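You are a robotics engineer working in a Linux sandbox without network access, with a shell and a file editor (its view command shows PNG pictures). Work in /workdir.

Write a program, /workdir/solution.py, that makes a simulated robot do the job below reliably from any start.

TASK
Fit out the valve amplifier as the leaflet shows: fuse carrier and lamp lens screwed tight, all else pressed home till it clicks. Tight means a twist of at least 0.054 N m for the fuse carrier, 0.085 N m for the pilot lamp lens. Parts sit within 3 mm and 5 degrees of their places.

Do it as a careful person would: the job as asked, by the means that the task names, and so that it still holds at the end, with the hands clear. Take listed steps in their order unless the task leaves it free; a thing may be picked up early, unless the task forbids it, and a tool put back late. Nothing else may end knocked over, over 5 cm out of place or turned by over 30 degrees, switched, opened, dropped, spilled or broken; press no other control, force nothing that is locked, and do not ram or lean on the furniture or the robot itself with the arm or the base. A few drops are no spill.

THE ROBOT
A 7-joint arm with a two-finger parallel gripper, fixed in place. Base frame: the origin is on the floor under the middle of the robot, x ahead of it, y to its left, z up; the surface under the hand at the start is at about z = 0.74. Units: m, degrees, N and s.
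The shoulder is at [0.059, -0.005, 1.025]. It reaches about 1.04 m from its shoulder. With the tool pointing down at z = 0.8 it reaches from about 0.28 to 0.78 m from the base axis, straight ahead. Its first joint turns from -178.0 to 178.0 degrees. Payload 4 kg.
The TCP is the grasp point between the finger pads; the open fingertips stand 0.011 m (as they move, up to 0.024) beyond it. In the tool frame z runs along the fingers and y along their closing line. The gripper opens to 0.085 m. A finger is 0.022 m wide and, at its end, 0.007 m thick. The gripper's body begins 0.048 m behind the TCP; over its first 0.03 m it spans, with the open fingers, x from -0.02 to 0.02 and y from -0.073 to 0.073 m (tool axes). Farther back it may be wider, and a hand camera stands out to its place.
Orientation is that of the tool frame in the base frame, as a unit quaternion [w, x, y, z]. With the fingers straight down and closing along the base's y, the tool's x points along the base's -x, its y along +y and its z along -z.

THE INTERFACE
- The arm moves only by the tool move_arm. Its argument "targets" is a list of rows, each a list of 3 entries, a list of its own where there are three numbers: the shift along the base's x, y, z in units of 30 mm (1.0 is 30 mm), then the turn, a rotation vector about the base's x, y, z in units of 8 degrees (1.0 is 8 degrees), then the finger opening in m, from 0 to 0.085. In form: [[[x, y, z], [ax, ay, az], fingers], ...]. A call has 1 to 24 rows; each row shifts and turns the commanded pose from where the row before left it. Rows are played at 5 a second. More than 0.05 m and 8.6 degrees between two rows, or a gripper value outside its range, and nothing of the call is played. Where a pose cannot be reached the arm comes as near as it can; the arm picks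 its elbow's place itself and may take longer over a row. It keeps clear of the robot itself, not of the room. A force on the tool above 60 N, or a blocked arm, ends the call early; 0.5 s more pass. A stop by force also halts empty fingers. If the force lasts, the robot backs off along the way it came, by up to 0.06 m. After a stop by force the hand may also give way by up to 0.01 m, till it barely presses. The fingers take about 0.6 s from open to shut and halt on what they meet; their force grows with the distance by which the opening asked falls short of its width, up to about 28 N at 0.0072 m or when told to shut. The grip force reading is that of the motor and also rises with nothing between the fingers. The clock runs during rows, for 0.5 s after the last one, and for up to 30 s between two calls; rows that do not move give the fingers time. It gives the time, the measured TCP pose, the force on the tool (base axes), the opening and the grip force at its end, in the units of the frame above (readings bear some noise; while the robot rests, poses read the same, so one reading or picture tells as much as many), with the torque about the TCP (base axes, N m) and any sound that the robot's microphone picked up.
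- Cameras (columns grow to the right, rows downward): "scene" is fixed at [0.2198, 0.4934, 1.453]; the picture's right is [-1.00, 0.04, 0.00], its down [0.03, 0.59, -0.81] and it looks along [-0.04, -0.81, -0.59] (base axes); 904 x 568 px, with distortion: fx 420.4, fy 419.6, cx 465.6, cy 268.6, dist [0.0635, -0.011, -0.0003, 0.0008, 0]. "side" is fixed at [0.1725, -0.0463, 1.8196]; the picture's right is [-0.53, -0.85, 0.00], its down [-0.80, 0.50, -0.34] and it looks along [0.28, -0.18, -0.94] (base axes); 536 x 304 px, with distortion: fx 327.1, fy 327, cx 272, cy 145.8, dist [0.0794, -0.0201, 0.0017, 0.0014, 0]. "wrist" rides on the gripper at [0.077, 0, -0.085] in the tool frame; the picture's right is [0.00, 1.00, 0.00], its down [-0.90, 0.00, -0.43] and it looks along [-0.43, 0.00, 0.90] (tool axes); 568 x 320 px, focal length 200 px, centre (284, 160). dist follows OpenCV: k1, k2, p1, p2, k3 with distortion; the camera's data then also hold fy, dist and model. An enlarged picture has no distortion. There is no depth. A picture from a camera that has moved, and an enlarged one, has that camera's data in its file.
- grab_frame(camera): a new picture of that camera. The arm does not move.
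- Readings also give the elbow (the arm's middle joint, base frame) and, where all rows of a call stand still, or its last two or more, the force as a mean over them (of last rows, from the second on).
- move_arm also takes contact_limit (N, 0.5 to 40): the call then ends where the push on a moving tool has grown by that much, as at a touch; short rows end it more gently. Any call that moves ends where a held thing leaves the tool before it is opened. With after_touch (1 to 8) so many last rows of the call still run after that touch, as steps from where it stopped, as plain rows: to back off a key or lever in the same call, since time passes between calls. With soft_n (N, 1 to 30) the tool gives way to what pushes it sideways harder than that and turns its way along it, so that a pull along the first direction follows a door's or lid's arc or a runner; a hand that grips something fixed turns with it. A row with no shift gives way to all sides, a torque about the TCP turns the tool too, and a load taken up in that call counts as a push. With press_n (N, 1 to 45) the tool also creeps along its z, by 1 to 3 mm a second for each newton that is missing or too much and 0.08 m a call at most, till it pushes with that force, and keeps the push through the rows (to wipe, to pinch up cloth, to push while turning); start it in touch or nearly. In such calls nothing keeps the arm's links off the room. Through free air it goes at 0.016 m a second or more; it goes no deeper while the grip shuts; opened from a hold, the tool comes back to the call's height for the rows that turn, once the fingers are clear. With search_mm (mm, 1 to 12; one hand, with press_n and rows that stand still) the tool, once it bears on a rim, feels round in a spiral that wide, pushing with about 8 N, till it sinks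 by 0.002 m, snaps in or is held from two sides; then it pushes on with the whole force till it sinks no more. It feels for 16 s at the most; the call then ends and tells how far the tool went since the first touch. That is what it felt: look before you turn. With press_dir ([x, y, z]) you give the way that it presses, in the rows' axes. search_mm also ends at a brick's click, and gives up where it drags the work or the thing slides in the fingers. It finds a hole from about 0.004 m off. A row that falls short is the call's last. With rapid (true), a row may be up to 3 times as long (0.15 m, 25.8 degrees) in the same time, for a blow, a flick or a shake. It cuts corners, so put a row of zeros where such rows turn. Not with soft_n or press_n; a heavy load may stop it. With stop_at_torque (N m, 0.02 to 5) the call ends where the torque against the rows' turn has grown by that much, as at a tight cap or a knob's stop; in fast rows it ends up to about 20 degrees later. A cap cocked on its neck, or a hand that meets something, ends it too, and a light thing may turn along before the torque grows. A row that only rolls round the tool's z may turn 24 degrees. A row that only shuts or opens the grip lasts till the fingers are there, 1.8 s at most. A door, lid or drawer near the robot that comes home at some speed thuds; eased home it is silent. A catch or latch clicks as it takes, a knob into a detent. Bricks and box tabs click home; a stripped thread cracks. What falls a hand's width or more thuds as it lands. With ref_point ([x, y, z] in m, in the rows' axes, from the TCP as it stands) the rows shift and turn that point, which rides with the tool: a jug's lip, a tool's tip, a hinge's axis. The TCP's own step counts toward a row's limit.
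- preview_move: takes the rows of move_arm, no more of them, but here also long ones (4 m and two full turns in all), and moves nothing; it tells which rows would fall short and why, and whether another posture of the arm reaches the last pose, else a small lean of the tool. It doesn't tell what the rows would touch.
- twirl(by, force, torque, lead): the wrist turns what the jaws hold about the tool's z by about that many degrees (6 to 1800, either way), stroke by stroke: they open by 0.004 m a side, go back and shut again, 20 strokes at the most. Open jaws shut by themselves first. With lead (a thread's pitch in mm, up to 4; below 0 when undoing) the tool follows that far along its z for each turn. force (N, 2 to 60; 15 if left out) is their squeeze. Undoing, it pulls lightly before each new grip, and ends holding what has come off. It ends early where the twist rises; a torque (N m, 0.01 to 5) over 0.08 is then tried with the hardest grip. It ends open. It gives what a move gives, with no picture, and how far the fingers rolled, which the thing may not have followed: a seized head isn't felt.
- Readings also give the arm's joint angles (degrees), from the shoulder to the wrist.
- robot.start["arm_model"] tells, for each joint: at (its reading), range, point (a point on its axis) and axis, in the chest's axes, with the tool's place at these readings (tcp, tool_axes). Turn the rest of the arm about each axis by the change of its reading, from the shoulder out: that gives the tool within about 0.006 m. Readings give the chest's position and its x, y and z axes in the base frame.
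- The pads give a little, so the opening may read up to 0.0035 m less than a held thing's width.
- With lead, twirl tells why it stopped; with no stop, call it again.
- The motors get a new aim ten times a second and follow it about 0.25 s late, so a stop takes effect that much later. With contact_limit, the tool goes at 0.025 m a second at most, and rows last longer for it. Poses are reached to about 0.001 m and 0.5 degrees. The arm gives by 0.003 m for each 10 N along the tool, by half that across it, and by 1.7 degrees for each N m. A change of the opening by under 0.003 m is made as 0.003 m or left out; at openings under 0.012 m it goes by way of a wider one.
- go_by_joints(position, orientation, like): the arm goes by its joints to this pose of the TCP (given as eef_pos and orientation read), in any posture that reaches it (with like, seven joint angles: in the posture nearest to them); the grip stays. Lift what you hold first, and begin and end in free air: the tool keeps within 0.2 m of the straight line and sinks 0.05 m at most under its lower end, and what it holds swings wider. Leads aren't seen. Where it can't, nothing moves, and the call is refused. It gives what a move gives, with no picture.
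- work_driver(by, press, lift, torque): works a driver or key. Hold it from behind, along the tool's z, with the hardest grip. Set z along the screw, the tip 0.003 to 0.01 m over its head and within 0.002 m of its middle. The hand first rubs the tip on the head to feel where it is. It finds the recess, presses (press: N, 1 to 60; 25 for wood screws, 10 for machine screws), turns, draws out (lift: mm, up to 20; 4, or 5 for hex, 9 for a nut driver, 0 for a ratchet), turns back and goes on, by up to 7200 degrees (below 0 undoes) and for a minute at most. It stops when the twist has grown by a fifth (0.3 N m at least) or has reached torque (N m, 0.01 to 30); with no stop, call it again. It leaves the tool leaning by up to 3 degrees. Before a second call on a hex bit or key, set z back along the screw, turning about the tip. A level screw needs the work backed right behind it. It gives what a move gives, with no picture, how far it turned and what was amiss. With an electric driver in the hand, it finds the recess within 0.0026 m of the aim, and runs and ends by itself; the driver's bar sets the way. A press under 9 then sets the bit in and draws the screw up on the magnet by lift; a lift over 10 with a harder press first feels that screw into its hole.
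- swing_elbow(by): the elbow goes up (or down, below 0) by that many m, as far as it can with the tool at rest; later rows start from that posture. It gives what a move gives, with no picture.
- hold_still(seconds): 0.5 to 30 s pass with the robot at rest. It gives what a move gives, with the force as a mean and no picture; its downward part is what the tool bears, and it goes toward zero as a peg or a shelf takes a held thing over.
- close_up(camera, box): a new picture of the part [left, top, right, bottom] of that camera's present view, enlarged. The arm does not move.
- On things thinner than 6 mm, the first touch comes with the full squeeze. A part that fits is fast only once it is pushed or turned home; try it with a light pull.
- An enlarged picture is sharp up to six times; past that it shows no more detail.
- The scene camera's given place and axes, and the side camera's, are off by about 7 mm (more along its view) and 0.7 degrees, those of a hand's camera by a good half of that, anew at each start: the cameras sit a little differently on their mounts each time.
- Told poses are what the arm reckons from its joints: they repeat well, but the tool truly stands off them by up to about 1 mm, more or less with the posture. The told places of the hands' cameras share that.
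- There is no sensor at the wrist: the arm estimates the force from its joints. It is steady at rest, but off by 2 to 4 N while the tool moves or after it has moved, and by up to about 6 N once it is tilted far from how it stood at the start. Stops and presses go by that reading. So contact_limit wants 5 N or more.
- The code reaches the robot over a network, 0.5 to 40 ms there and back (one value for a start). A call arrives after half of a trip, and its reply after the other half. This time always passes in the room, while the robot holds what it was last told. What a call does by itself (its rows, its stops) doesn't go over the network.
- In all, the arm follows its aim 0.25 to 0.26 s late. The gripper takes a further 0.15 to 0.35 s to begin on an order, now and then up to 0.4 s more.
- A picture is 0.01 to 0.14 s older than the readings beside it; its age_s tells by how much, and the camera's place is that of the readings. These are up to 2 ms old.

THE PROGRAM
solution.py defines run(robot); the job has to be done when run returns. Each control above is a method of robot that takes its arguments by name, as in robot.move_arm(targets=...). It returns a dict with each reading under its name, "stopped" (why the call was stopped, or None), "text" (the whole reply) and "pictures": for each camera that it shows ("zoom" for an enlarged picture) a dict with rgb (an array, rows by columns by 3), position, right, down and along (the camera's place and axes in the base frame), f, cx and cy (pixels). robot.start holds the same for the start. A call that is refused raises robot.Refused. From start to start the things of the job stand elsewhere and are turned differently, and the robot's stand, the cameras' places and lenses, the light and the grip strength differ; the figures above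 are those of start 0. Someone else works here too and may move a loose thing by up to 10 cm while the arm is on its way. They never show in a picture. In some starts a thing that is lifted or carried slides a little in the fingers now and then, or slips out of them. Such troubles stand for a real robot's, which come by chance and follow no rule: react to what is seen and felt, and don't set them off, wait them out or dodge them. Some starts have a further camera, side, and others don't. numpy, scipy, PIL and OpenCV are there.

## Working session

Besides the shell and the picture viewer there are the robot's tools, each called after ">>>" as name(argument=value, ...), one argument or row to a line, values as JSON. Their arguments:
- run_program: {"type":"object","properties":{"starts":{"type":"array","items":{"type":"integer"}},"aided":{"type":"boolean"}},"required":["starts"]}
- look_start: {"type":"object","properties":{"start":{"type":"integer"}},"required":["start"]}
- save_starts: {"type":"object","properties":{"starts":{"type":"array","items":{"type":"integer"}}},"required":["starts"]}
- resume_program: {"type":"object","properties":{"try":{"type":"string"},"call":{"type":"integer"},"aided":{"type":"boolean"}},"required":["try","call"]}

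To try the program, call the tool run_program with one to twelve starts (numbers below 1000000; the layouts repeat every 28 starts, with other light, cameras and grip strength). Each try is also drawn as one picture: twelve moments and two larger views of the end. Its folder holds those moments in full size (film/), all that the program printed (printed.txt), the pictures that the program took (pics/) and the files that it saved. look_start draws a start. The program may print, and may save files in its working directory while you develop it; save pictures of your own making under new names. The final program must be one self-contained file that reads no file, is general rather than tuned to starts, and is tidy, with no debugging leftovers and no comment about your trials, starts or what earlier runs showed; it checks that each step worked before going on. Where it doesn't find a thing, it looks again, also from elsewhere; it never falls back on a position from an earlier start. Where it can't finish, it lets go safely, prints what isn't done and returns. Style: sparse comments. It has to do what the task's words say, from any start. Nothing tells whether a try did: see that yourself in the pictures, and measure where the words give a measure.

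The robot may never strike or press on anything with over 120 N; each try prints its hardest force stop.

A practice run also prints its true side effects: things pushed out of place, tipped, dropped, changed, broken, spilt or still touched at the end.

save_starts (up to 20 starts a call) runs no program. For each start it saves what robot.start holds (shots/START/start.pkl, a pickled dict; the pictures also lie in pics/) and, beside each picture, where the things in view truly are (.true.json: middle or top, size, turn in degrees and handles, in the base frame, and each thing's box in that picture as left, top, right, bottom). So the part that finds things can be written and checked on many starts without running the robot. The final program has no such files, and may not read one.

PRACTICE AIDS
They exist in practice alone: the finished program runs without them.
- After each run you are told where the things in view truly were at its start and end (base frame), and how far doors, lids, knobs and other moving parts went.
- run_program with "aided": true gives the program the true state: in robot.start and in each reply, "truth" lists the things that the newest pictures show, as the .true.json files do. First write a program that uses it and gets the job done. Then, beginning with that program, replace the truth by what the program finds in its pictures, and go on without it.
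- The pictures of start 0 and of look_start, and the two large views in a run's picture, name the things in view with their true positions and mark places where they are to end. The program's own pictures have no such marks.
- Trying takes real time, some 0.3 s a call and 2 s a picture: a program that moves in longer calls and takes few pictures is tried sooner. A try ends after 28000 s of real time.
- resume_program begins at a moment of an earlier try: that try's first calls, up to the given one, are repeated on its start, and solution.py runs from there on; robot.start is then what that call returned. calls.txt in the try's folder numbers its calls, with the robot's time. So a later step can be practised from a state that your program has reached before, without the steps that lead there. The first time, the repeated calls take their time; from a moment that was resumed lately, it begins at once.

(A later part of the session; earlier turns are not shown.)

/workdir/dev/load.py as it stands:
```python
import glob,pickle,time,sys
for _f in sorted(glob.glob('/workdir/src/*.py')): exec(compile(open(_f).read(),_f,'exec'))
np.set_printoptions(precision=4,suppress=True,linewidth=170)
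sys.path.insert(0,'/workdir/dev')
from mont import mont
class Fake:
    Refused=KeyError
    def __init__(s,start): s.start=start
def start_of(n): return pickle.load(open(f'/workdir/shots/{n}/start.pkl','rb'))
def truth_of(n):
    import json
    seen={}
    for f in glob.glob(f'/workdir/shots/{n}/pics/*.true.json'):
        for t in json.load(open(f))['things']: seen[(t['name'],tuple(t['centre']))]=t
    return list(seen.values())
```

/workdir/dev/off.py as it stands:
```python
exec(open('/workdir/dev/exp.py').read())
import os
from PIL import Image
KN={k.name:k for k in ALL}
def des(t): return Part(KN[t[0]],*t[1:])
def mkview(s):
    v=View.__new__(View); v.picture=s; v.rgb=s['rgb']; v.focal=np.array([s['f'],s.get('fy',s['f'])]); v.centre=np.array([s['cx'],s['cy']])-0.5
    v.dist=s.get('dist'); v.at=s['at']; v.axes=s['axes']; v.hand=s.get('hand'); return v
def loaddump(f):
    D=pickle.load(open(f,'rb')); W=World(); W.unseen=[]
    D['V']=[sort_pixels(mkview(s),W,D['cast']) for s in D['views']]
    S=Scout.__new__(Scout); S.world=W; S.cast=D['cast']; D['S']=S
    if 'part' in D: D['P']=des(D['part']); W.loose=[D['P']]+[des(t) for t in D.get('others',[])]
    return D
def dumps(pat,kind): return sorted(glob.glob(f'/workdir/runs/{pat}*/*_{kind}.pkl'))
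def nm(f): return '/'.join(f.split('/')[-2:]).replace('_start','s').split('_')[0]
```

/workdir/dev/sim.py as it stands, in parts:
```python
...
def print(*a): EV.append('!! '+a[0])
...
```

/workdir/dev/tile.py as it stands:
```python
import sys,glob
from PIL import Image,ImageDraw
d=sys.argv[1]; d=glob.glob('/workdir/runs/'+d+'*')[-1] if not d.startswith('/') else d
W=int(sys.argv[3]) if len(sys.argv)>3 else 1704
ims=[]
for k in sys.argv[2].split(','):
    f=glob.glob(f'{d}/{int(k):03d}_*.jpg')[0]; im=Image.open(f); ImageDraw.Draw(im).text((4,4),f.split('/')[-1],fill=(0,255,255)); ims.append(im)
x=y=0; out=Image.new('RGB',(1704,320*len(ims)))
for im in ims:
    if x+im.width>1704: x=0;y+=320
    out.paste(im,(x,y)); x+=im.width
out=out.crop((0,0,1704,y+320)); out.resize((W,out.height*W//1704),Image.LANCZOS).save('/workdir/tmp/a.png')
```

View /workdir/runs/019_start63/film.png

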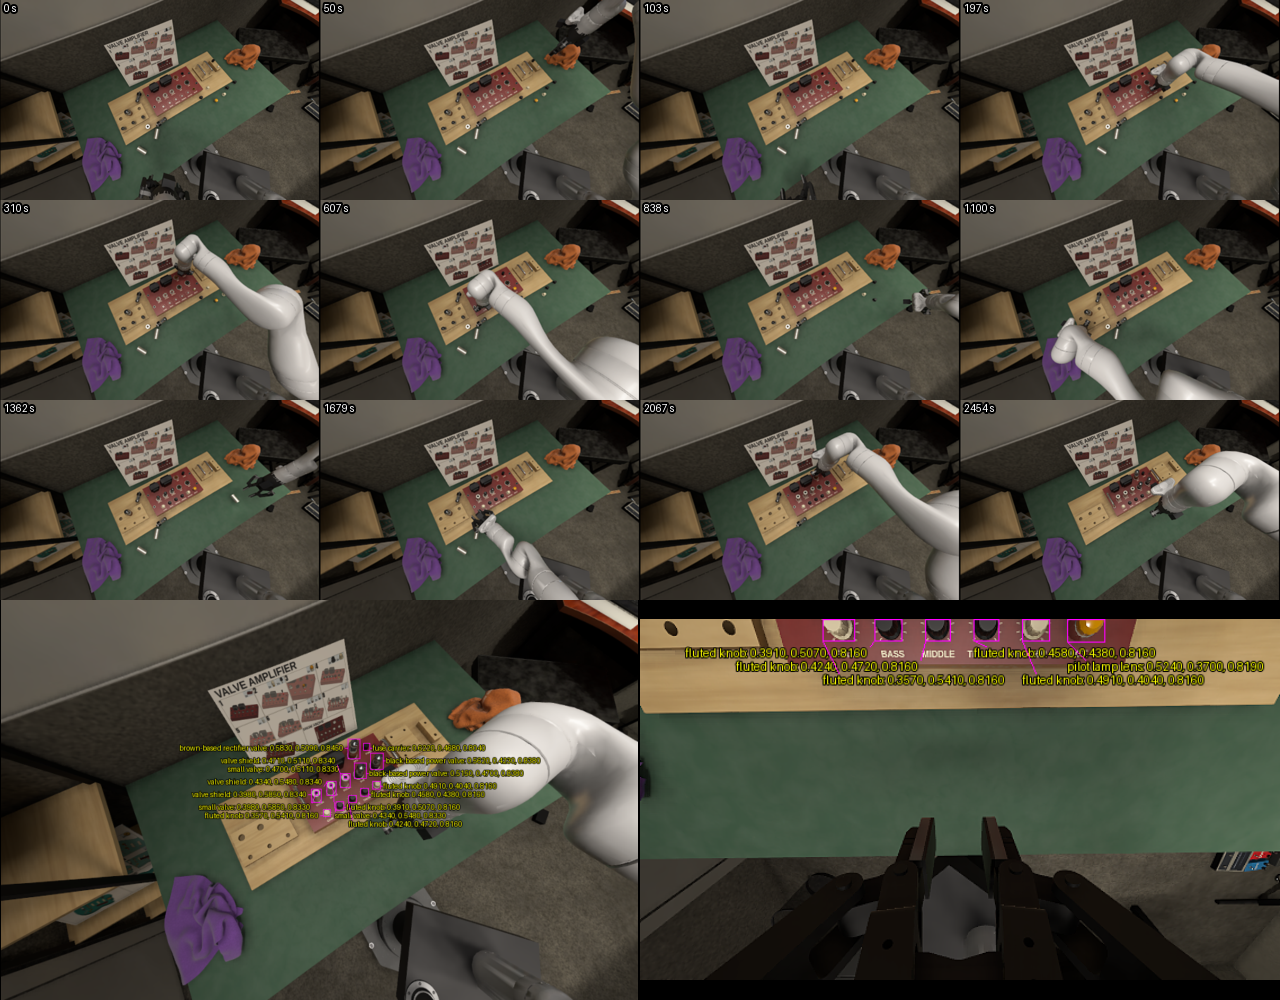

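```bash
cd /workdir && cat dev/L; dev/L 019_start63 "== seat 1 " "== seat 2 " | cut -c1-230
```

```text
#!/bin/bash
# L run from to [width] : log slice with calls
sed -n "/$2/,/$3/p" /workdir/runs/$1*/log.txt | grep -v "^       " | sed 's/move_arm //; s/the force on the tool changed by as much as was asked/touch/; s/the commanded pose .*//; s/^    c/c/' | cut -c1-${4:-190}
== seat 1 fuse carrier FUSE call 107 sim 199 real 218
c108 t203 15  p [440.8 -25.5 861.5] F [-0.5 -0.5  0.3] w 25.5 J [11, 65, -11, 33, 10, 73, -2] 
c110 t206 9  p [367.7 -82.7 833.5] F [-0.6 -1.4  0.1] w 25.5 J [24, 44, 3, 92, 29, 19, -48] 
c112 t209 14  p [268.7  46.5 877.9] F [-0.  -2.8 -0.2] w 25.5 J [53, 74, 27, 29, 24, 79, -94] 
  examine #6 fuse carrie [384.8  46.1 777.4] az  179 tilt   0.0 sc 0.25 err [-1.3  0.4 -0.2] tilt 0.0/0 moved [-0.2 -0.7 -0.3] 4
  take tilt  15 cam+ w 18 open 34 h 35 lean  15 cost 1.7 at [382.1  41.4 814.2]
c114 t213 1  p [268.7  46.5 878. ] F [-0.6 -3.3 -0.2] w 34.7 J [53, 74, 27, 29, 24, 79, -94] 
c115 t215 swing_elbow  {'by': 0.15} p [268.9  46.  877.4] F [-1.2 -0.8 -0.3] w 34.7 J [51, 74, 20, 29, 31, 80, -96] ['out of reach, approached as far as the arm can: row 1']
c116 t219 20  p [378.5  37.1 833.8] F [-0.3 -0.9  0.9] w 34.7 J [18, 66, -10, 36, 12, 64, -11] 
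  confirm #7 region 0.23 off [-2.3 -1.4 -0. ] edge 0.52 off [-0.9 -0.4  0. ] err [-1.3  0.4 -0.2] tilt 0.0/0
c118 t221 4 {'contact_limit': 8} p [382.1  40.5 814. ] F [ 0.4 -2.2  0. ] w 34.7 J [18, 68, -10, 35, 12, 62, -10] 
c119 t222 1  p [382.1  40.6 814. ] F [ 0.4 -2.3  0. ] w 18.9 J [18, 68, -10, 35, 12, 62, -10] 
c120 t224 7  p [382.1  40.4 847.5] F [ 0.4 -1.1 -0.1] w 18.9 J [18, 67, -10, 32, 12, 67, -9] 
c121 t228 16  p [121.7  59.2 877.3] F [-0.  -1.4  0.7] w 18.9 J [33, 56, -17, 51, 15, 59, -2] 
  hover [122.   60.6 840.4] lean 15 az 90
  held #8 | before err [-1.2 -0.6  0.1] tilt 0.0/1 |
c123 t230 9 {'contact_limit': 6} p [122.   60.8 843.1] F [ 0.4 -1.2  1. ] w 18.9 J [33, 58, -16, 53, 15, 55, -2] ["stopped in row 9: touch; 
c124 t231 2  p [122.   60.8 843.1] F [-0.  -2.4  3.6] w 18.9 J [33, 58, -16, 53, 15, 55, -2] 
c125 t232 2  p [121.9  60.7 843.1] F [ 0.7 -1.3  5.3] w 18.9 J [33, 58, -16, 53, 15, 55, -2] 
c126 t233 2  p [121.8  60.6 843.1] F [-0.1 -1.1  7.2] w 18.9 J [33, 58, -16, 54, 15, 55, -2] 
c127 t234 2  p [121.8  60.6 843. ] F [-0.2 -2.8  9.6] w 18.9 J [33, 58, -16, 54, 15, 54, -2] 
c128 t235 2  p [121.9  60.5 843. ] F [ 0.3 -2.7 11.4] w 18.9 J [33, 58, -16, 54, 15, 54, -2] 
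c129 t236 4  p [121.7  60.6 843. ] F [-0.2 -0.4  1.3] w 18.9 J [33, 58, -16, 54, 15, 54, -2] 
c130 t237 1  p [121.7  60.3 843.6] F [ 0.  -0.9  0.4] w 33.1 J [33, 58, -16, 54, 15, 54, -2] 
c131 t238 2  p [121.8  60.5 844. ] F [ 0.3 -1.3  0.3] w 33.1 J [33, 58, -16, 54, 15, 54, -2] 
c132 t240 4  p [121.5  54.9 862.6] F [ 0.4 -0.4  0.5] w 33.1 J [33, 56, -16, 54, 15, 56, -2] 
c133 t243 15  p [161.5  -8.1 898.2] F [-0.9 -1.4  0.9] w 33.1 J [31, 67, -8, 22, 0, 98, -50] 
c135 t248 18  p [122.  -22.5 864.7] F [-0.5 -2.8 -1.3] w 33.1 J [40, 40, 6, 114, 24, -25, -19] 
c137 t253 24  p [ 81.2  55.2 903.5] F [-0.  -1.2  0.2] w 33.1 J [52, 65, -17, 31, 45, 85, 87] 
  examine #9 fuse carrie [118.9  67.8 803.7] az -149 tilt   0.0 sc 0.21 err [-4.2  0.5 -2.9] tilt 0.0/0 moved [-3.3  0.8 -2.7] 1
c139 t257 1  p [ 81.2  55.2 903.5] F [ 0.5 -1.1  0. ] w 33.1 J [52, 65, -17, 31, 45, 85, 87] 
c140 t262 21  p [119.4  64.6 858.8] F [-0.2 -0.2 -0.1] w 33.1 J [37, 71, -18, 20, 17, 86, 2] 
  confirm #10 region 0.20 off [ 3.4 -1.5  0.2] edge 0.27 off [2.5 0.2 0. ] err [-4.2  0.5 -2.9] tilt 0.0/0
PRINT fuse carrier, FUSE: a fuse carrier seems to have been moved
c142 t265 10  p [195.3  27.5 894.4] F [ 0.3 -0.2  0.2] w 33.1 J [32, 69, -16, 16, 15, 95, -6] 
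c144 t268 10  p [168.5 -54.3 858.2] F [-0.7 -1.4 -0.2] w 33.1 J [25, 39, -16, 100, 46, 18, -47] 
c146 t272 19  p [101.9  -9.9 917.6] F [-0.7 -0.3  0.2] w 33.1 J [50, 69, -25, 22, 50, 105, 65] 
  examine #11 fuse carrie [119.4  67.5 803.5] az  -69 tilt   6.8 sc 0.22 err [-3.7  0.3 -3.1] tilt 6.8/0 moved [ 0.5 -0.3 -0.2] 7
  take tilt  15 cam+ w 18 open 34 h 34 lean  14 cost 1.6 at [116.7  63.6 839. ]
c148 t278 1  p [102.   -9.9 917.6] F [-1.5 -0.3 -0.6] w 33.1 J [50, 69, -25, 22, 50, 105, 65] 
c149 t280 swing_elbow  {'by': 0.15} p [102.  -10.  917.7] F [ 1.3 -0.1  0.9] w 33.1 J [50, 69, -22, 22, 47, 104, 65] ['out of reach, approached as far as the arm can: row 1']
c150 t285 24  p [111.9  60.8 880.4] F [-0.4 -0.8 -0.4] w 33.1 J [43, 65, -13, 30, 25, 81, -96] 
c151 t286 4  p [112.3  61.3 858.7] F [-0.3 -1.4  0.8] w 33.1 J [43, 66, -12, 32, 25, 78, -97] 
c152 t288 4 {'contact_limit': 8} p [116.4  62.7 838.6] F [ 1.3 -1.  -0.9] w 33.1 J [43, 67, -12, 33, 25, 76, -98] 
c153 t289 1  p [116.6  65.4 839.2] F [0.3 4.1 0.6] w 20.0 J [42, 67, -12, 33, 24, 75, -98] 
c154 t291 7  p [117.9  59.3 871.6] F [-1.1 -1.2 -1.2] w 18.9 J [42, 64, -12, 33, 24, 78, -97] 
c155 t294 13  p [118.4  62.7 876.2] F [ 0.2 -1.2  1.6] w 18.4 J [42, 64, -17, 33, 30, 78, -68] 
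  hover [118.4  63.9 839.2] lean 15 az 30
  held #12 | before err [-2.8  0.3 -1.8] tilt 0.3/3 |
c157 t296 9 {'contact_limit': 6} p [118.1  62.5 864. ] F [-0.6 -2.8  1.3] w 18.4 J [41, 65, -17, 34, 29, 76, -68] ["stopped in row 6: touch; 
c158 t297 2  p [117.9  62.4 863.6] F [-0.8 -3.2  3.4] w 18.4 J [41, 65, -17, 35, 29, 76, -69] 
c159 t298 2  p [117.8  62.1 863.4] F [-1.  -5.1  5.5] w 18.4 J [42, 65, -17, 34, 29, 76, -68] 
c160 t299 2  p [117.6  61.3 856.9] F [-0.3 -1.7 -0.7] w 18.4 J [41, 65, -17, 35, 29, 76, -69] 
c161 t300 2  p [117.7  61.4 857.2] F [-0.5 -2.8  1.2] w 18.4 J [41, 65, -17, 35, 29, 76, -69] 
c162 t301 2  p [117.9  61.3 855.6] F [-0.8 -3.3  2.7] w 18.4 J [41, 65, -17, 35, 29, 75, -69] 
c163 t302 2  p [118.   61.5 853.8] F [-1.1 -3.7  0.9] w 18.4 J [41, 65, -17, 36, 29, 75, -69] 
c164 t302 2  p [117.9  61.4 851.9] F [-0.1 -4.5  2.2] w 18.4 J [41, 65, -17, 36, 29, 75, -69] 
c165 t303 2  p [117.9  61.5 850.1] F [-1.  -3.8  1.9] w 18.4 J [41, 65, -17, 36, 29, 75, -69] 
c166 t304 2  p [118.1  61.5 847.1] F [-0.1 -3.5  1.6] w 18.4 J [41, 66, -17, 36, 29, 74, -69] 
c167 t305 2  p [118.2  61.5 846.2] F [-0.3 -3.3  1.2] w 18.4 J [41, 66, -17, 36, 29, 74, -69] 
c168 t306 2  p [118.1  61.5 844.2] F [ 0.3 -4.7  2.6] w 18.4 J [41, 66, -16, 36, 30, 74, -69] 
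c169 t307 2  p [118.7  60.9 840.4] F [-1.3 -4.8  0.9] w 18.4 J [41, 66, -17, 37, 29, 73, -70] 
c170 t308 2  p [118.6  60.8 840.3] F [-1.4 -6.1  3.2] w 18.4 J [41, 66, -17, 37, 29, 73, -70] 
c171 t309 2  p [118.6  60.8 840.3] F [-1.5 -7.1  5.4] w 18.4 J [41, 66, -17, 37, 29, 73, -70] 
c172 t310 2  p [118.6  60.9 840.3] F [-0.4 -7.4  7.4] w 18.4 J [41, 65, -16, 38, 29, 73, -70] 
c173 t311 2  p [118.6  60.8 840.3] F [-1.3 -4.8  8.9] w 18.4 J [41, 65, -16, 38, 29, 72, -70] 
c174 t312 2  p [118.4  60.8 840.3] F [-0.9 -7.5 11.6] w 18.4 J [41, 65, -16, 38, 30, 72, -70] 
c175 t313 4  p [118.5  60.7 840.3] F [-1.  -1.3  1.3] w 18.4 J [41, 65, -16, 38, 29, 72, -70] 
c176 t314 1  p [118.7  61.  840.9] F [-1.  -0.7  1.4] w 32.4 J [41, 65, -16, 38, 29, 72, -70] 
c177 t315 2  p [118.7  60.9 840.5] F [-1.  -0.3  1.6] w 32.4 J [41, 65, -16, 38, 29, 72, -70] 
c178 t316 4  p [114.3  58.9 859.7] F [-0.9 -2.2  0.5] w 32.4 J [41, 64, -16, 38, 29, 74, -70] 
c179 t320 13  p [198.6  22.5 894.7] F [-0.5 -2.7  0.6] w 32.4 J [30, 68, -26, 20, 25, 93, -8] 
c181 t321 swing_elbow  {'by': 0.15} p [198.6  22.5 894.6] F [ 2.5 -1.5  1.8] w 32.4 J [30, 68, -24, 20, 23, 93, -8] ['out of reach, approached as far as the arm can: row 1']
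c182 t326 19  p [ 79.7  -2.8 922. ] F [-0.1 -1.6 -0.3] w 32.4 J [20, 50, -23, 63, -13, 60, -102] 
c184 t327 swing_elbow  {'by': 0.15} p [ 79.6  -3.  922. ] F [ 1.6 -1.8 -0.5] w 32.4 J [22, 49, -18, 63, -17, 60, -100] ['out of reach, approached as far as the arm can: row 1']
c185 t332 24  p [ 88.1 -15.9 883.4] F [0.  0.4 0.2] w 32.4 J [41, 62, -27, 38, 36, 90, 43] 
c186 t334 6  p [ 87.1 -13.9 892.4] F [-0.2  0.4  0.2] w 32.4 J [45, 64, -26, 35, 41, 94, 60] 
  examine #13 fuse carrie [123.9  62.8 806.6] az  -18 tilt   0.0 sc 0.33 err [-1.3 -0.9  0. ] tilt 0.0/0 moved [ 1.5 -0.9  1.7] 1
c188 t340 1  p [ 87.1 -13.9 892.4] F [-0.2  1.   0.4] w 35.2 J [45, 64, -26, 35, 41, 94, 60] 
c189 t342 swing_elbow  {'by': 0.15} p [ 86.9 -14.  892.2] F [ 0.4 -0.  -0.4] w 35.2 J [46, 63, -21, 35, 36, 93, 62] ['out of reach, approached as far as the arm can: row 1']
c190 t346 21  p [122.2  58.8 862.6] F [-0.6 -0.3  1.1] w 35.2 J [38, 69, -15, 22, 16, 85, -29] 
  confirm #14 region 0.18 off [ 0.7 -1.9 24.3] edge 0.42 off [-0.8  0.3  0. ] err [-1.3 -0.9  0. ] tilt 0.0/0
c192 t348 5 {'contact_limit': 8} p [123.2  61.2 837.3] F [ 0.1  0.8 -0.7] w 35.2 J [38, 71, -15, 23, 16, 83, -29] 
c193 t349 1  p [122.9  61.2 837.5] F [-0.6  1.1  0.1] w 18.9 J [38, 71, -15, 23, 16, 83, -29] 
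c194 t350 2  p [122.9  61.2 837.5] F [-1.3  0.1  3.3] w 18.9 J [38, 71, -15, 23, 16, 83, -29] 
c195 t351 2  p [122.8  61.2 837.5] F [-1.1  1.1  5.1] w 18.9 J [38, 71, -15, 24, 16, 83, -29] 
c196 t427 twirl  {'by': 900, 'force': 25, 'torque': 0.08, 'lead': 1.0} p [124.   62.8 834.3] F [0.  0.3 1. ] w 27.6 J [38, 73, -10, 19, 10, 86, 42] ['fingers rolled: 709.0', 'strokes: 7', 's
c197 t428 2  p [124.   62.8 834.2] F [0.1 1.  1.2] w 27.6 J [38, 73, -10, 19, 10, 86, 42] 
c198 t429 1  p [124.   62.8 834.2] F [0.2 1.  1.3] w 41.6 J [38, 73, -10, 19, 10, 86, 42] 
c199 t430 2  p [124.   62.8 834.2] F [0.2 1.  1.3] w 41.6 J [38, 73, -10, 19, 10, 86, 42] 
c200 t432 4  p [123.7  62.3 853.7] F [-1.  -1.8  0. ] w 41.6 J [39, 72, -10, 16, 10, 89, 42] 
  done #15 err [-3.2  2.3  0.2] tilt 0.0/0
== seat 2 lamp lens PILOT call 201 sim 432 real 456
```

```bash
cd /workdir && python3 dev/tile.py 019_start63 9,11,13 1500 && cat dev/t30.py
```

```text
exec(open('/workdir/dev/off.py').read())
import re
k,n=int(sys.argv[2]),int(sys.argv[3])
for f in dumps(sys.argv[1],'examine')[k::n]:
    D=pickle.load(open(f,'rb'))
    if not re.search(sys.argv[4],D['part'][0]): continue
    D=loaddump(f); S,P,V=D['S'],D['P'],D['V']; tr=D.get('truth')
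    G=S.guesses(P,V); m=S.measure(P,V)
    s=f"{nm(f):10s} {P.kind.name[:6]} reg {max(g.score for g in G):.2f}/{min(g.score for g in G):.2f} "
    if m is not None:
        s+=f"edge {m.score:.2f} tilt {angle_between(m.axis,UP):.0f}"
        if tr: s+=f"/{tr['tilt']} err {((m.middle-tr['c'])*1000).round(1)}"
    else: s+='NONE'
    print(s,flush=True)
```

View /workdir/tmp/a.png

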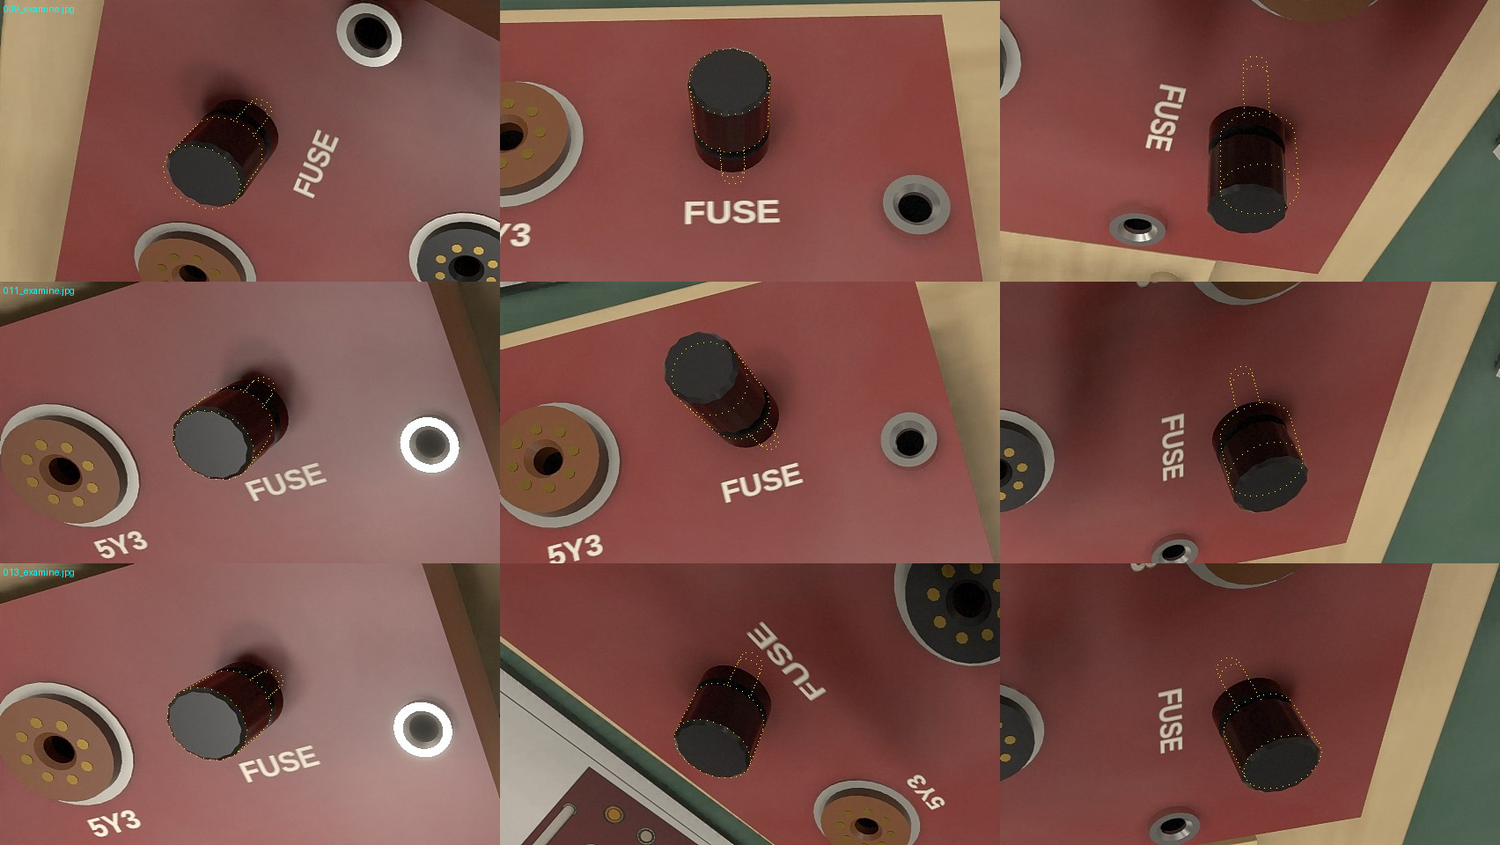

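```bash
cd /workdir && ls runs/019_start63/pics | head -12; cat dev/off.py | head -40; cat dev/ed.py; grep -n "done #" runs/019_start68/log.txt | cut -c1-80
```

```text
000_scene.json
000_scene.png
000_side.json
000_side.png
000_wrist.json
000_wrist.png
004_wrist.json
004_wrist.png
005_scene.json
005_scene.png
007_zoom.json
007_zoom.png
exec(open('/workdir/dev/exp.py').read())
import os
from PIL import Image
KN={k.name:k for k in ALL}
def des(t): return Part(KN[t[0]],*t[1:])
def mkview(s):
    v=View.__new__(View); v.picture=s; v.rgb=s['rgb']; v.focal=np.array([s['f'],s.get('fy',s['f'])]); v.centre=np.array([s['cx'],s['cy']])-0.5
    v.dist=s.get('dist'); v.at=s['at']; v.axes=s['axes']; v.hand=s.get('hand'); return v
def loaddump(f):
    D=pickle.load(open(f,'rb')); W=World(); W.unseen=[]
    D['V']=[sort_pixels(mkview(s),W,D['cast']) for s in D['views']]
    S=Scout.__new__(Scout); S.world=W; S.cast=D['cast']; D['S']=S
    if 'part' in D: D['P']=des(D['part']); W.loose=[D['P']]+[des(t) for t in D.get('others',[])]
    return D
def dumps(pat,kind): return sorted(glob.glob(f'/workdir/runs/{pat}*/*_{kind}.pkl'))
def nm(f): return '/'.join(f.split('/')[-2:]).replace('_start','s').split('_')[0]
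def sub(f,a,b,c=1):
    f='/workdir/src/'+f if '/' not in f else f
    s=open(f).read(); assert s.count(a)>=1,(f,a); open(f,'w').write(s.replace(a,b) if c==0 else s.replace(a,b,c))
def between(f,a,b,new):
    f='/workdir/src/'+f if '/' not in f else f
    s=open(f).read(); i=s.index(a); j=s.index(b,i) if b else len(s); open(f,'w').write(s[:i]+new+s[j:])
88:  done #5 err [-0.2 -1.1  0.1] tilt 0.0/0
155:  done #13 err [-0.7 -0.3  0.1] tilt 0.0/0
199:  done #19 err [-1.  -0.4  0.3] tilt 0.0/0
229:  done #23 err [-0.2 -0.8 -0.2] tilt 0.0/0
253:  done #27 err [-0.3 -0.9 -0.2] tilt 0.0/0
280:  done #31 err [-0.4 -0.9 -0.2] tilt 0.0/0
306:  done #35 err [-0.5 -1.  -0.2] tilt 0.0/0
335:  done #39 err [47.5 -1.  -0.2] tilt 0.0/0
369:  done #43 err [-0.4 -0.2  0.8] tilt 0.0/0
401:  done #47 err [-0.7 -0.3 -0.2] tilt 0.0/0
431:  done #51 err [-0.3 -1.  -0.2] tilt 0.0/0
463:  done #55 err [-0.4 -0.2  0.3] tilt 0.0/0
501:  done #59 err [-0.7 -0.3  0.3] tilt 0.0/0
538:  done #63 err [-0.3 -1.   0.3] tilt 0.0/0
599:  done #69 err [-0.8  1.9 -0.2] tilt 0.0/3
633:  done #73 err [-0.4 -0.6 -0.2] tilt 0.0/1
667:  done #77 err [-0.9  0.7 -0.2] tilt 0.0/2
696:  done #81 no truth
724:  done #85 no truth
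```

View /workdir/runs/019_start63/pics/007_zoom.png

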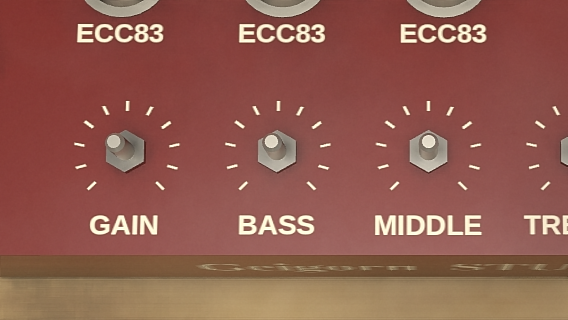

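```bash
cd /workdir && dev/L 019_start68 "== seat 14 " "== seat 15 " | cut -c1-170 | tail -32
```

```text
  take tilt  30 cam- w 39 open 55 h 44 lean  55 cost 2.1 at [ 352.4 -245.   766.9]
c572 t1199 1  p [ 353.6 -196.6  855.4] F [0.4 0.6 2.1] w 56.0 J [-84, 63, -25, 49, 33, 100, 19] 
c573 t1200 swing_elbow  {'by': 0.15} p [ 353.7 -196.5  855.5] F [0.1 0.8 2.6] w 56.0 J [-82, 62, -19, 49, 28, 99, 21] ['out of reach, approached as far as the arm can: ro
c574 t1205 23  p [ 352.9 -278.5  788.8] F [ 0.3 -0.5 -0.2] w 56.0 J [-135, 55, -19, 127, 74, -41, 6] 
  confirm #67 region 0.48 off [-0.5 -1.4  0.7] edge 0.29 off [-0.8 -0.5  0. ] err [ 0.6 -1.2  0.5] tilt 85.5/86
c576 t1208 6 {'contact_limit': 8} p [ 353.2 -245.7  766.9] F [ 0.  -0.4 -1. ] w 56.0 J [-130, 59, -19, 124, 68, -41, 9] 
c577 t1209 1  p [ 353.2 -245.8  767. ] F [ 0.  -0.4 -0.8] w 38.3 J [-130, 59, -19, 124, 68, -41, 9] 
c578 t1210 4  p [ 353.5 -245.6  775.7] F [ 0.1  2.3 -2.6] w 38.3 J [-130, 58, -20, 124, 68, -40, 8] 
c579 t1217 24  p [253.5  34.3 954.4] F [ 0.7  1.  -0.1] w 38.0 J [-77, 48, -14, 54, -4, 65, -92] 
c580 t1221 14  p [ 73.   61.5 881.9] F [-0.7  1.5 -0.8] w 38.0 J [-71, 56, -21, 59, -14, 60, -99] 
  hover [ 72.5  62.2 860.2] lean 30 az -30
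  held #68 | before err [-2.   1.   2.5] tilt 0.2/4 |
c582 t1222 6 {'contact_limit': 6} p [ 71.5  60.5 874. ] F [-1.4 -0.6  1.4] w 38.0 J [-71, 56, -21, 59, -14, 59, -98] ["stopped in row 5: touch; 
c583 t1223 2  p [ 71.8  60.7 874. ] F [-2.  -1.3  3.2] w 38.0 J [-71, 56, -21, 59, -14, 60, -98] 
c584 t1224 2  p [ 72.   60.6 873.2] F [-2.9 -0.9  4.9] w 38.0 J [-71, 56, -21, 59, -14, 59, -98] 
c585 t1225 2  p [ 71.8  60.5 871.9] F [-2.3 -1.5  6.3] w 38.0 J [-71, 56, -21, 60, -14, 59, -98] 
c586 t1226 2  p [ 72.   60.3 871.1] F [-2.5 -0.1  6.8] w 38.0 J [-72, 56, -21, 60, -14, 58, -98] 
c587 t1227 2  p [ 72.1  60.3 868.6] F [-2.  -2.4  7.1] w 38.0 J [-71, 57, -21, 60, -14, 59, -98] 
c588 t1228 2  p [ 72.1  60.  868.5] F [-1.8 -0.7  8.3] w 38.0 J [-72, 57, -21, 60, -14, 58, -98] 
c589 t1229 2  p [ 72.3  60.1 868.3] F [-2.5 -2.2 11.1] w 38.0 J [-72, 57, -21, 60, -14, 58, -97] 
c590 t1230 2  p [ 72.   60.3 867.5] F [-2.6 -3.2 13.1] w 38.0 J [-72, 57, -21, 60, -14, 58, -97] 
c591 t1230 2  p [ 72.   59.9 867.1] F [-2.8 -1.5 13.9] w 38.0 J [-72, 57, -22, 61, -14, 58, -97] 
c592 t1231 2  p [ 71.9  59.8 866.6] F [-2.8 -2.  16.3] w 38.0 J [-72, 56, -21, 61, -14, 57, -97] 
c593 t1232 2  p [ 71.9  59.8 866.5] F [-2.5 -2.8 18.1] w 38.0 J [-72, 56, -21, 61, -14, 57, -97] 
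c594 t1233 2  p [ 72.1  59.7 866.1] F [-3.4 -2.1 19.9] w 38.0 J [-72, 56, -21, 61, -15, 57, -97] 
c595 t1234 2  p [ 72.4  60.5 862.7] F [-3.6 -0.1 17.8] w 38.0 J [-72, 57, -21, 61, -15, 57, -97] ['heard: snap']
c596 t1235 4  p [ 72.2  60.8 862.7] F [-1.7 -2.1  1.2] w 38.0 J [-71, 57, -21, 61, -15, 57, -97] 
c597 t1237 1  p [ 72.3  60.9 862.7] F [0.4 0.5 0.2] w 52.5 J [-71, 57, -21, 61, -15, 57, -97] 
c598 t1238 2  p [ 72.3  60.9 862.8] F [0.6 0.6 0.2] w 52.5 J [-71, 57, -21, 61, -15, 57, -97] 
c599 t1240 6  p [ 94.2  50.9 902.5] F [-2.1  0.6 -0.2] w 52.5 J [-73, 53, -20, 60, -15, 62, -97] 
  done #69 err [-0.8  1.9 -0.2] tilt 0.0/3
== seat 15 power valve left 6V6 call 600 sim 1240 real 1288
```

```bash
cd /workdir && python3 - <<'E'
import glob,re,collections
for d in sorted(glob.glob('runs/01[5-9]_*')):
    try: L=open(d+'/log.txt').read().split('\n')
    except: continue
    seat=None
    for l in L:
        if l.startswith('== seat'): seat=int(l.split()[2])
        if l.startswith('  take'): take=' '.join(l.split()[1:12])
        m=re.search(r'held #(\d+).*before err \[(.*?)\] tilt [\d.]+/(\d+)',l)
        if m: held=(m[2],m[3])
        if 'examine #' in l: ex=l[l.find('err'):l.find('moved')]
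        m=re.search(r'done #(\d+) err \[(.*?)\] tilt [\d.]+/(\d+)',l)
        if m and seat in(14,15,16) and int(m[3])>=2: print(d[5:],seat,'done',m[2],m[3],'| held',held,'|',take,'|',ex)
E
sed -n '/def things/,/^def /p' dev/exp.py
```

```text
015_start10 14 done  0.3 -0.8 -0.9 3 | held ('0.2 1.  0.4', '0') | tilt 15 cam+ w 39 open 55 h 56 lean 15 | err [-0.4  1.7  0.6] tilt 0.0/0 
017_start13 16 done -0.7  1.4 -0.2 2 | held ('-0.6  0.6 -0.6', '2') | tilt 75 cam- w 29 open 40 h 49 lean 24 | err [0.3 1.3 0.2] tilt 93.9/92 
017_start6 14 done  1.7 -0.7 -0.2 2 | held ('-0.8 -0.3 -1.6', '4') | tilt 15 cam+ w 39 open 55 h 56 lean 15 | err [ 0.7 -0.7  0.7] tilt 0.0/0 
017_start8 14 done  0.5  0.1 -0.4 2 | held (' 0.6 -0.5 -1.3', '0') | tilt 15 cam+ w 39 open 55 h 56 lean 15 | err [1.8 0.2 0.2] tilt 0.0/0 
018_start35 14 done  1.3 -0.3 -0.5 2 | held ('-0.7  0.1  0.5', '1') | tilt 15 cam+ w 39 open 55 h 56 lean 15 | err [1.3 1.1 0.7] tilt 0.0/0 
018_start39 16 done  0.1 -0.3 -0.5 2 | held ('-0.5  0.4 -0.8', '1') | tilt 45 cam- w 29 open 45 h 40 lean 47 | err [ 0.7 -1.3 -0.4] tilt 92.2/92 
019_start57 15 done -2.   0.4 -0.2 3 | held ('-2.6  0.9  0. ', '3') | tilt 30 cam- w 29 open 35 h 59 lean 65 | err [-1.1 -0.6 -1.9] tilt 94.6/92 
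019_start61 16 done  0.3 -0.3 -0.  2 | held (' 0.7  0.1 -0.5', '1') | tilt 45 cam+ w 32 open 48 h 18 lean 48 | err [ 0.5 -1.5  0.1] tilt 91.4/92 
019_start63 14 done -3.4  0.1 -0.1 3 | held ('-3.1 -0.7 -1.6', '0') | tilt 15 cam+ w 39 open 55 h 56 lean 15 | err [-3.1 -1.4 -1.3] tilt 0.0/0 
019_start63 15 done -2.   2.4 -0.1 2 | held ('-4.3  3.2  6.2', '1') | tilt 75 cam+ w 29 open 45 h 49 lean 23 | err [-3.  -1.7 -1.2] tilt 92.3/92 
019_start66 14 done  2.9 -1.2 -0.6 2 | held (' 1.  -0.8 -0.7', '4') | tilt 4 cam+ w 39 open 55 h 51 lean 4 | err [1.6 0.3 0.9] tilt 0.0/0 
019_start68 14 done -0.8  1.9 -0.2 3 | held ('-2.   1.   2.5', '4') | tilt 30 cam- w 39 open 55 h 44 lean 55 | err [ 0.6 -1.2  0.5] tilt 85.5/86 
019_start68 16 done -0.9  0.7 -0.2 2 | held ('-0.4  2.4  3.1', '1') | tilt 75 cam- w 29 open 45 h 49 lean 22 | err [-0.6 -0.6  1.5] tilt 91.4/92 
def things(arm,truth,name):
    return [dict(t,c=(np.array(t['centre'])-arm.origin)@arm.axes) for t in truth if name in t['name']]
def loadviews(path):
```

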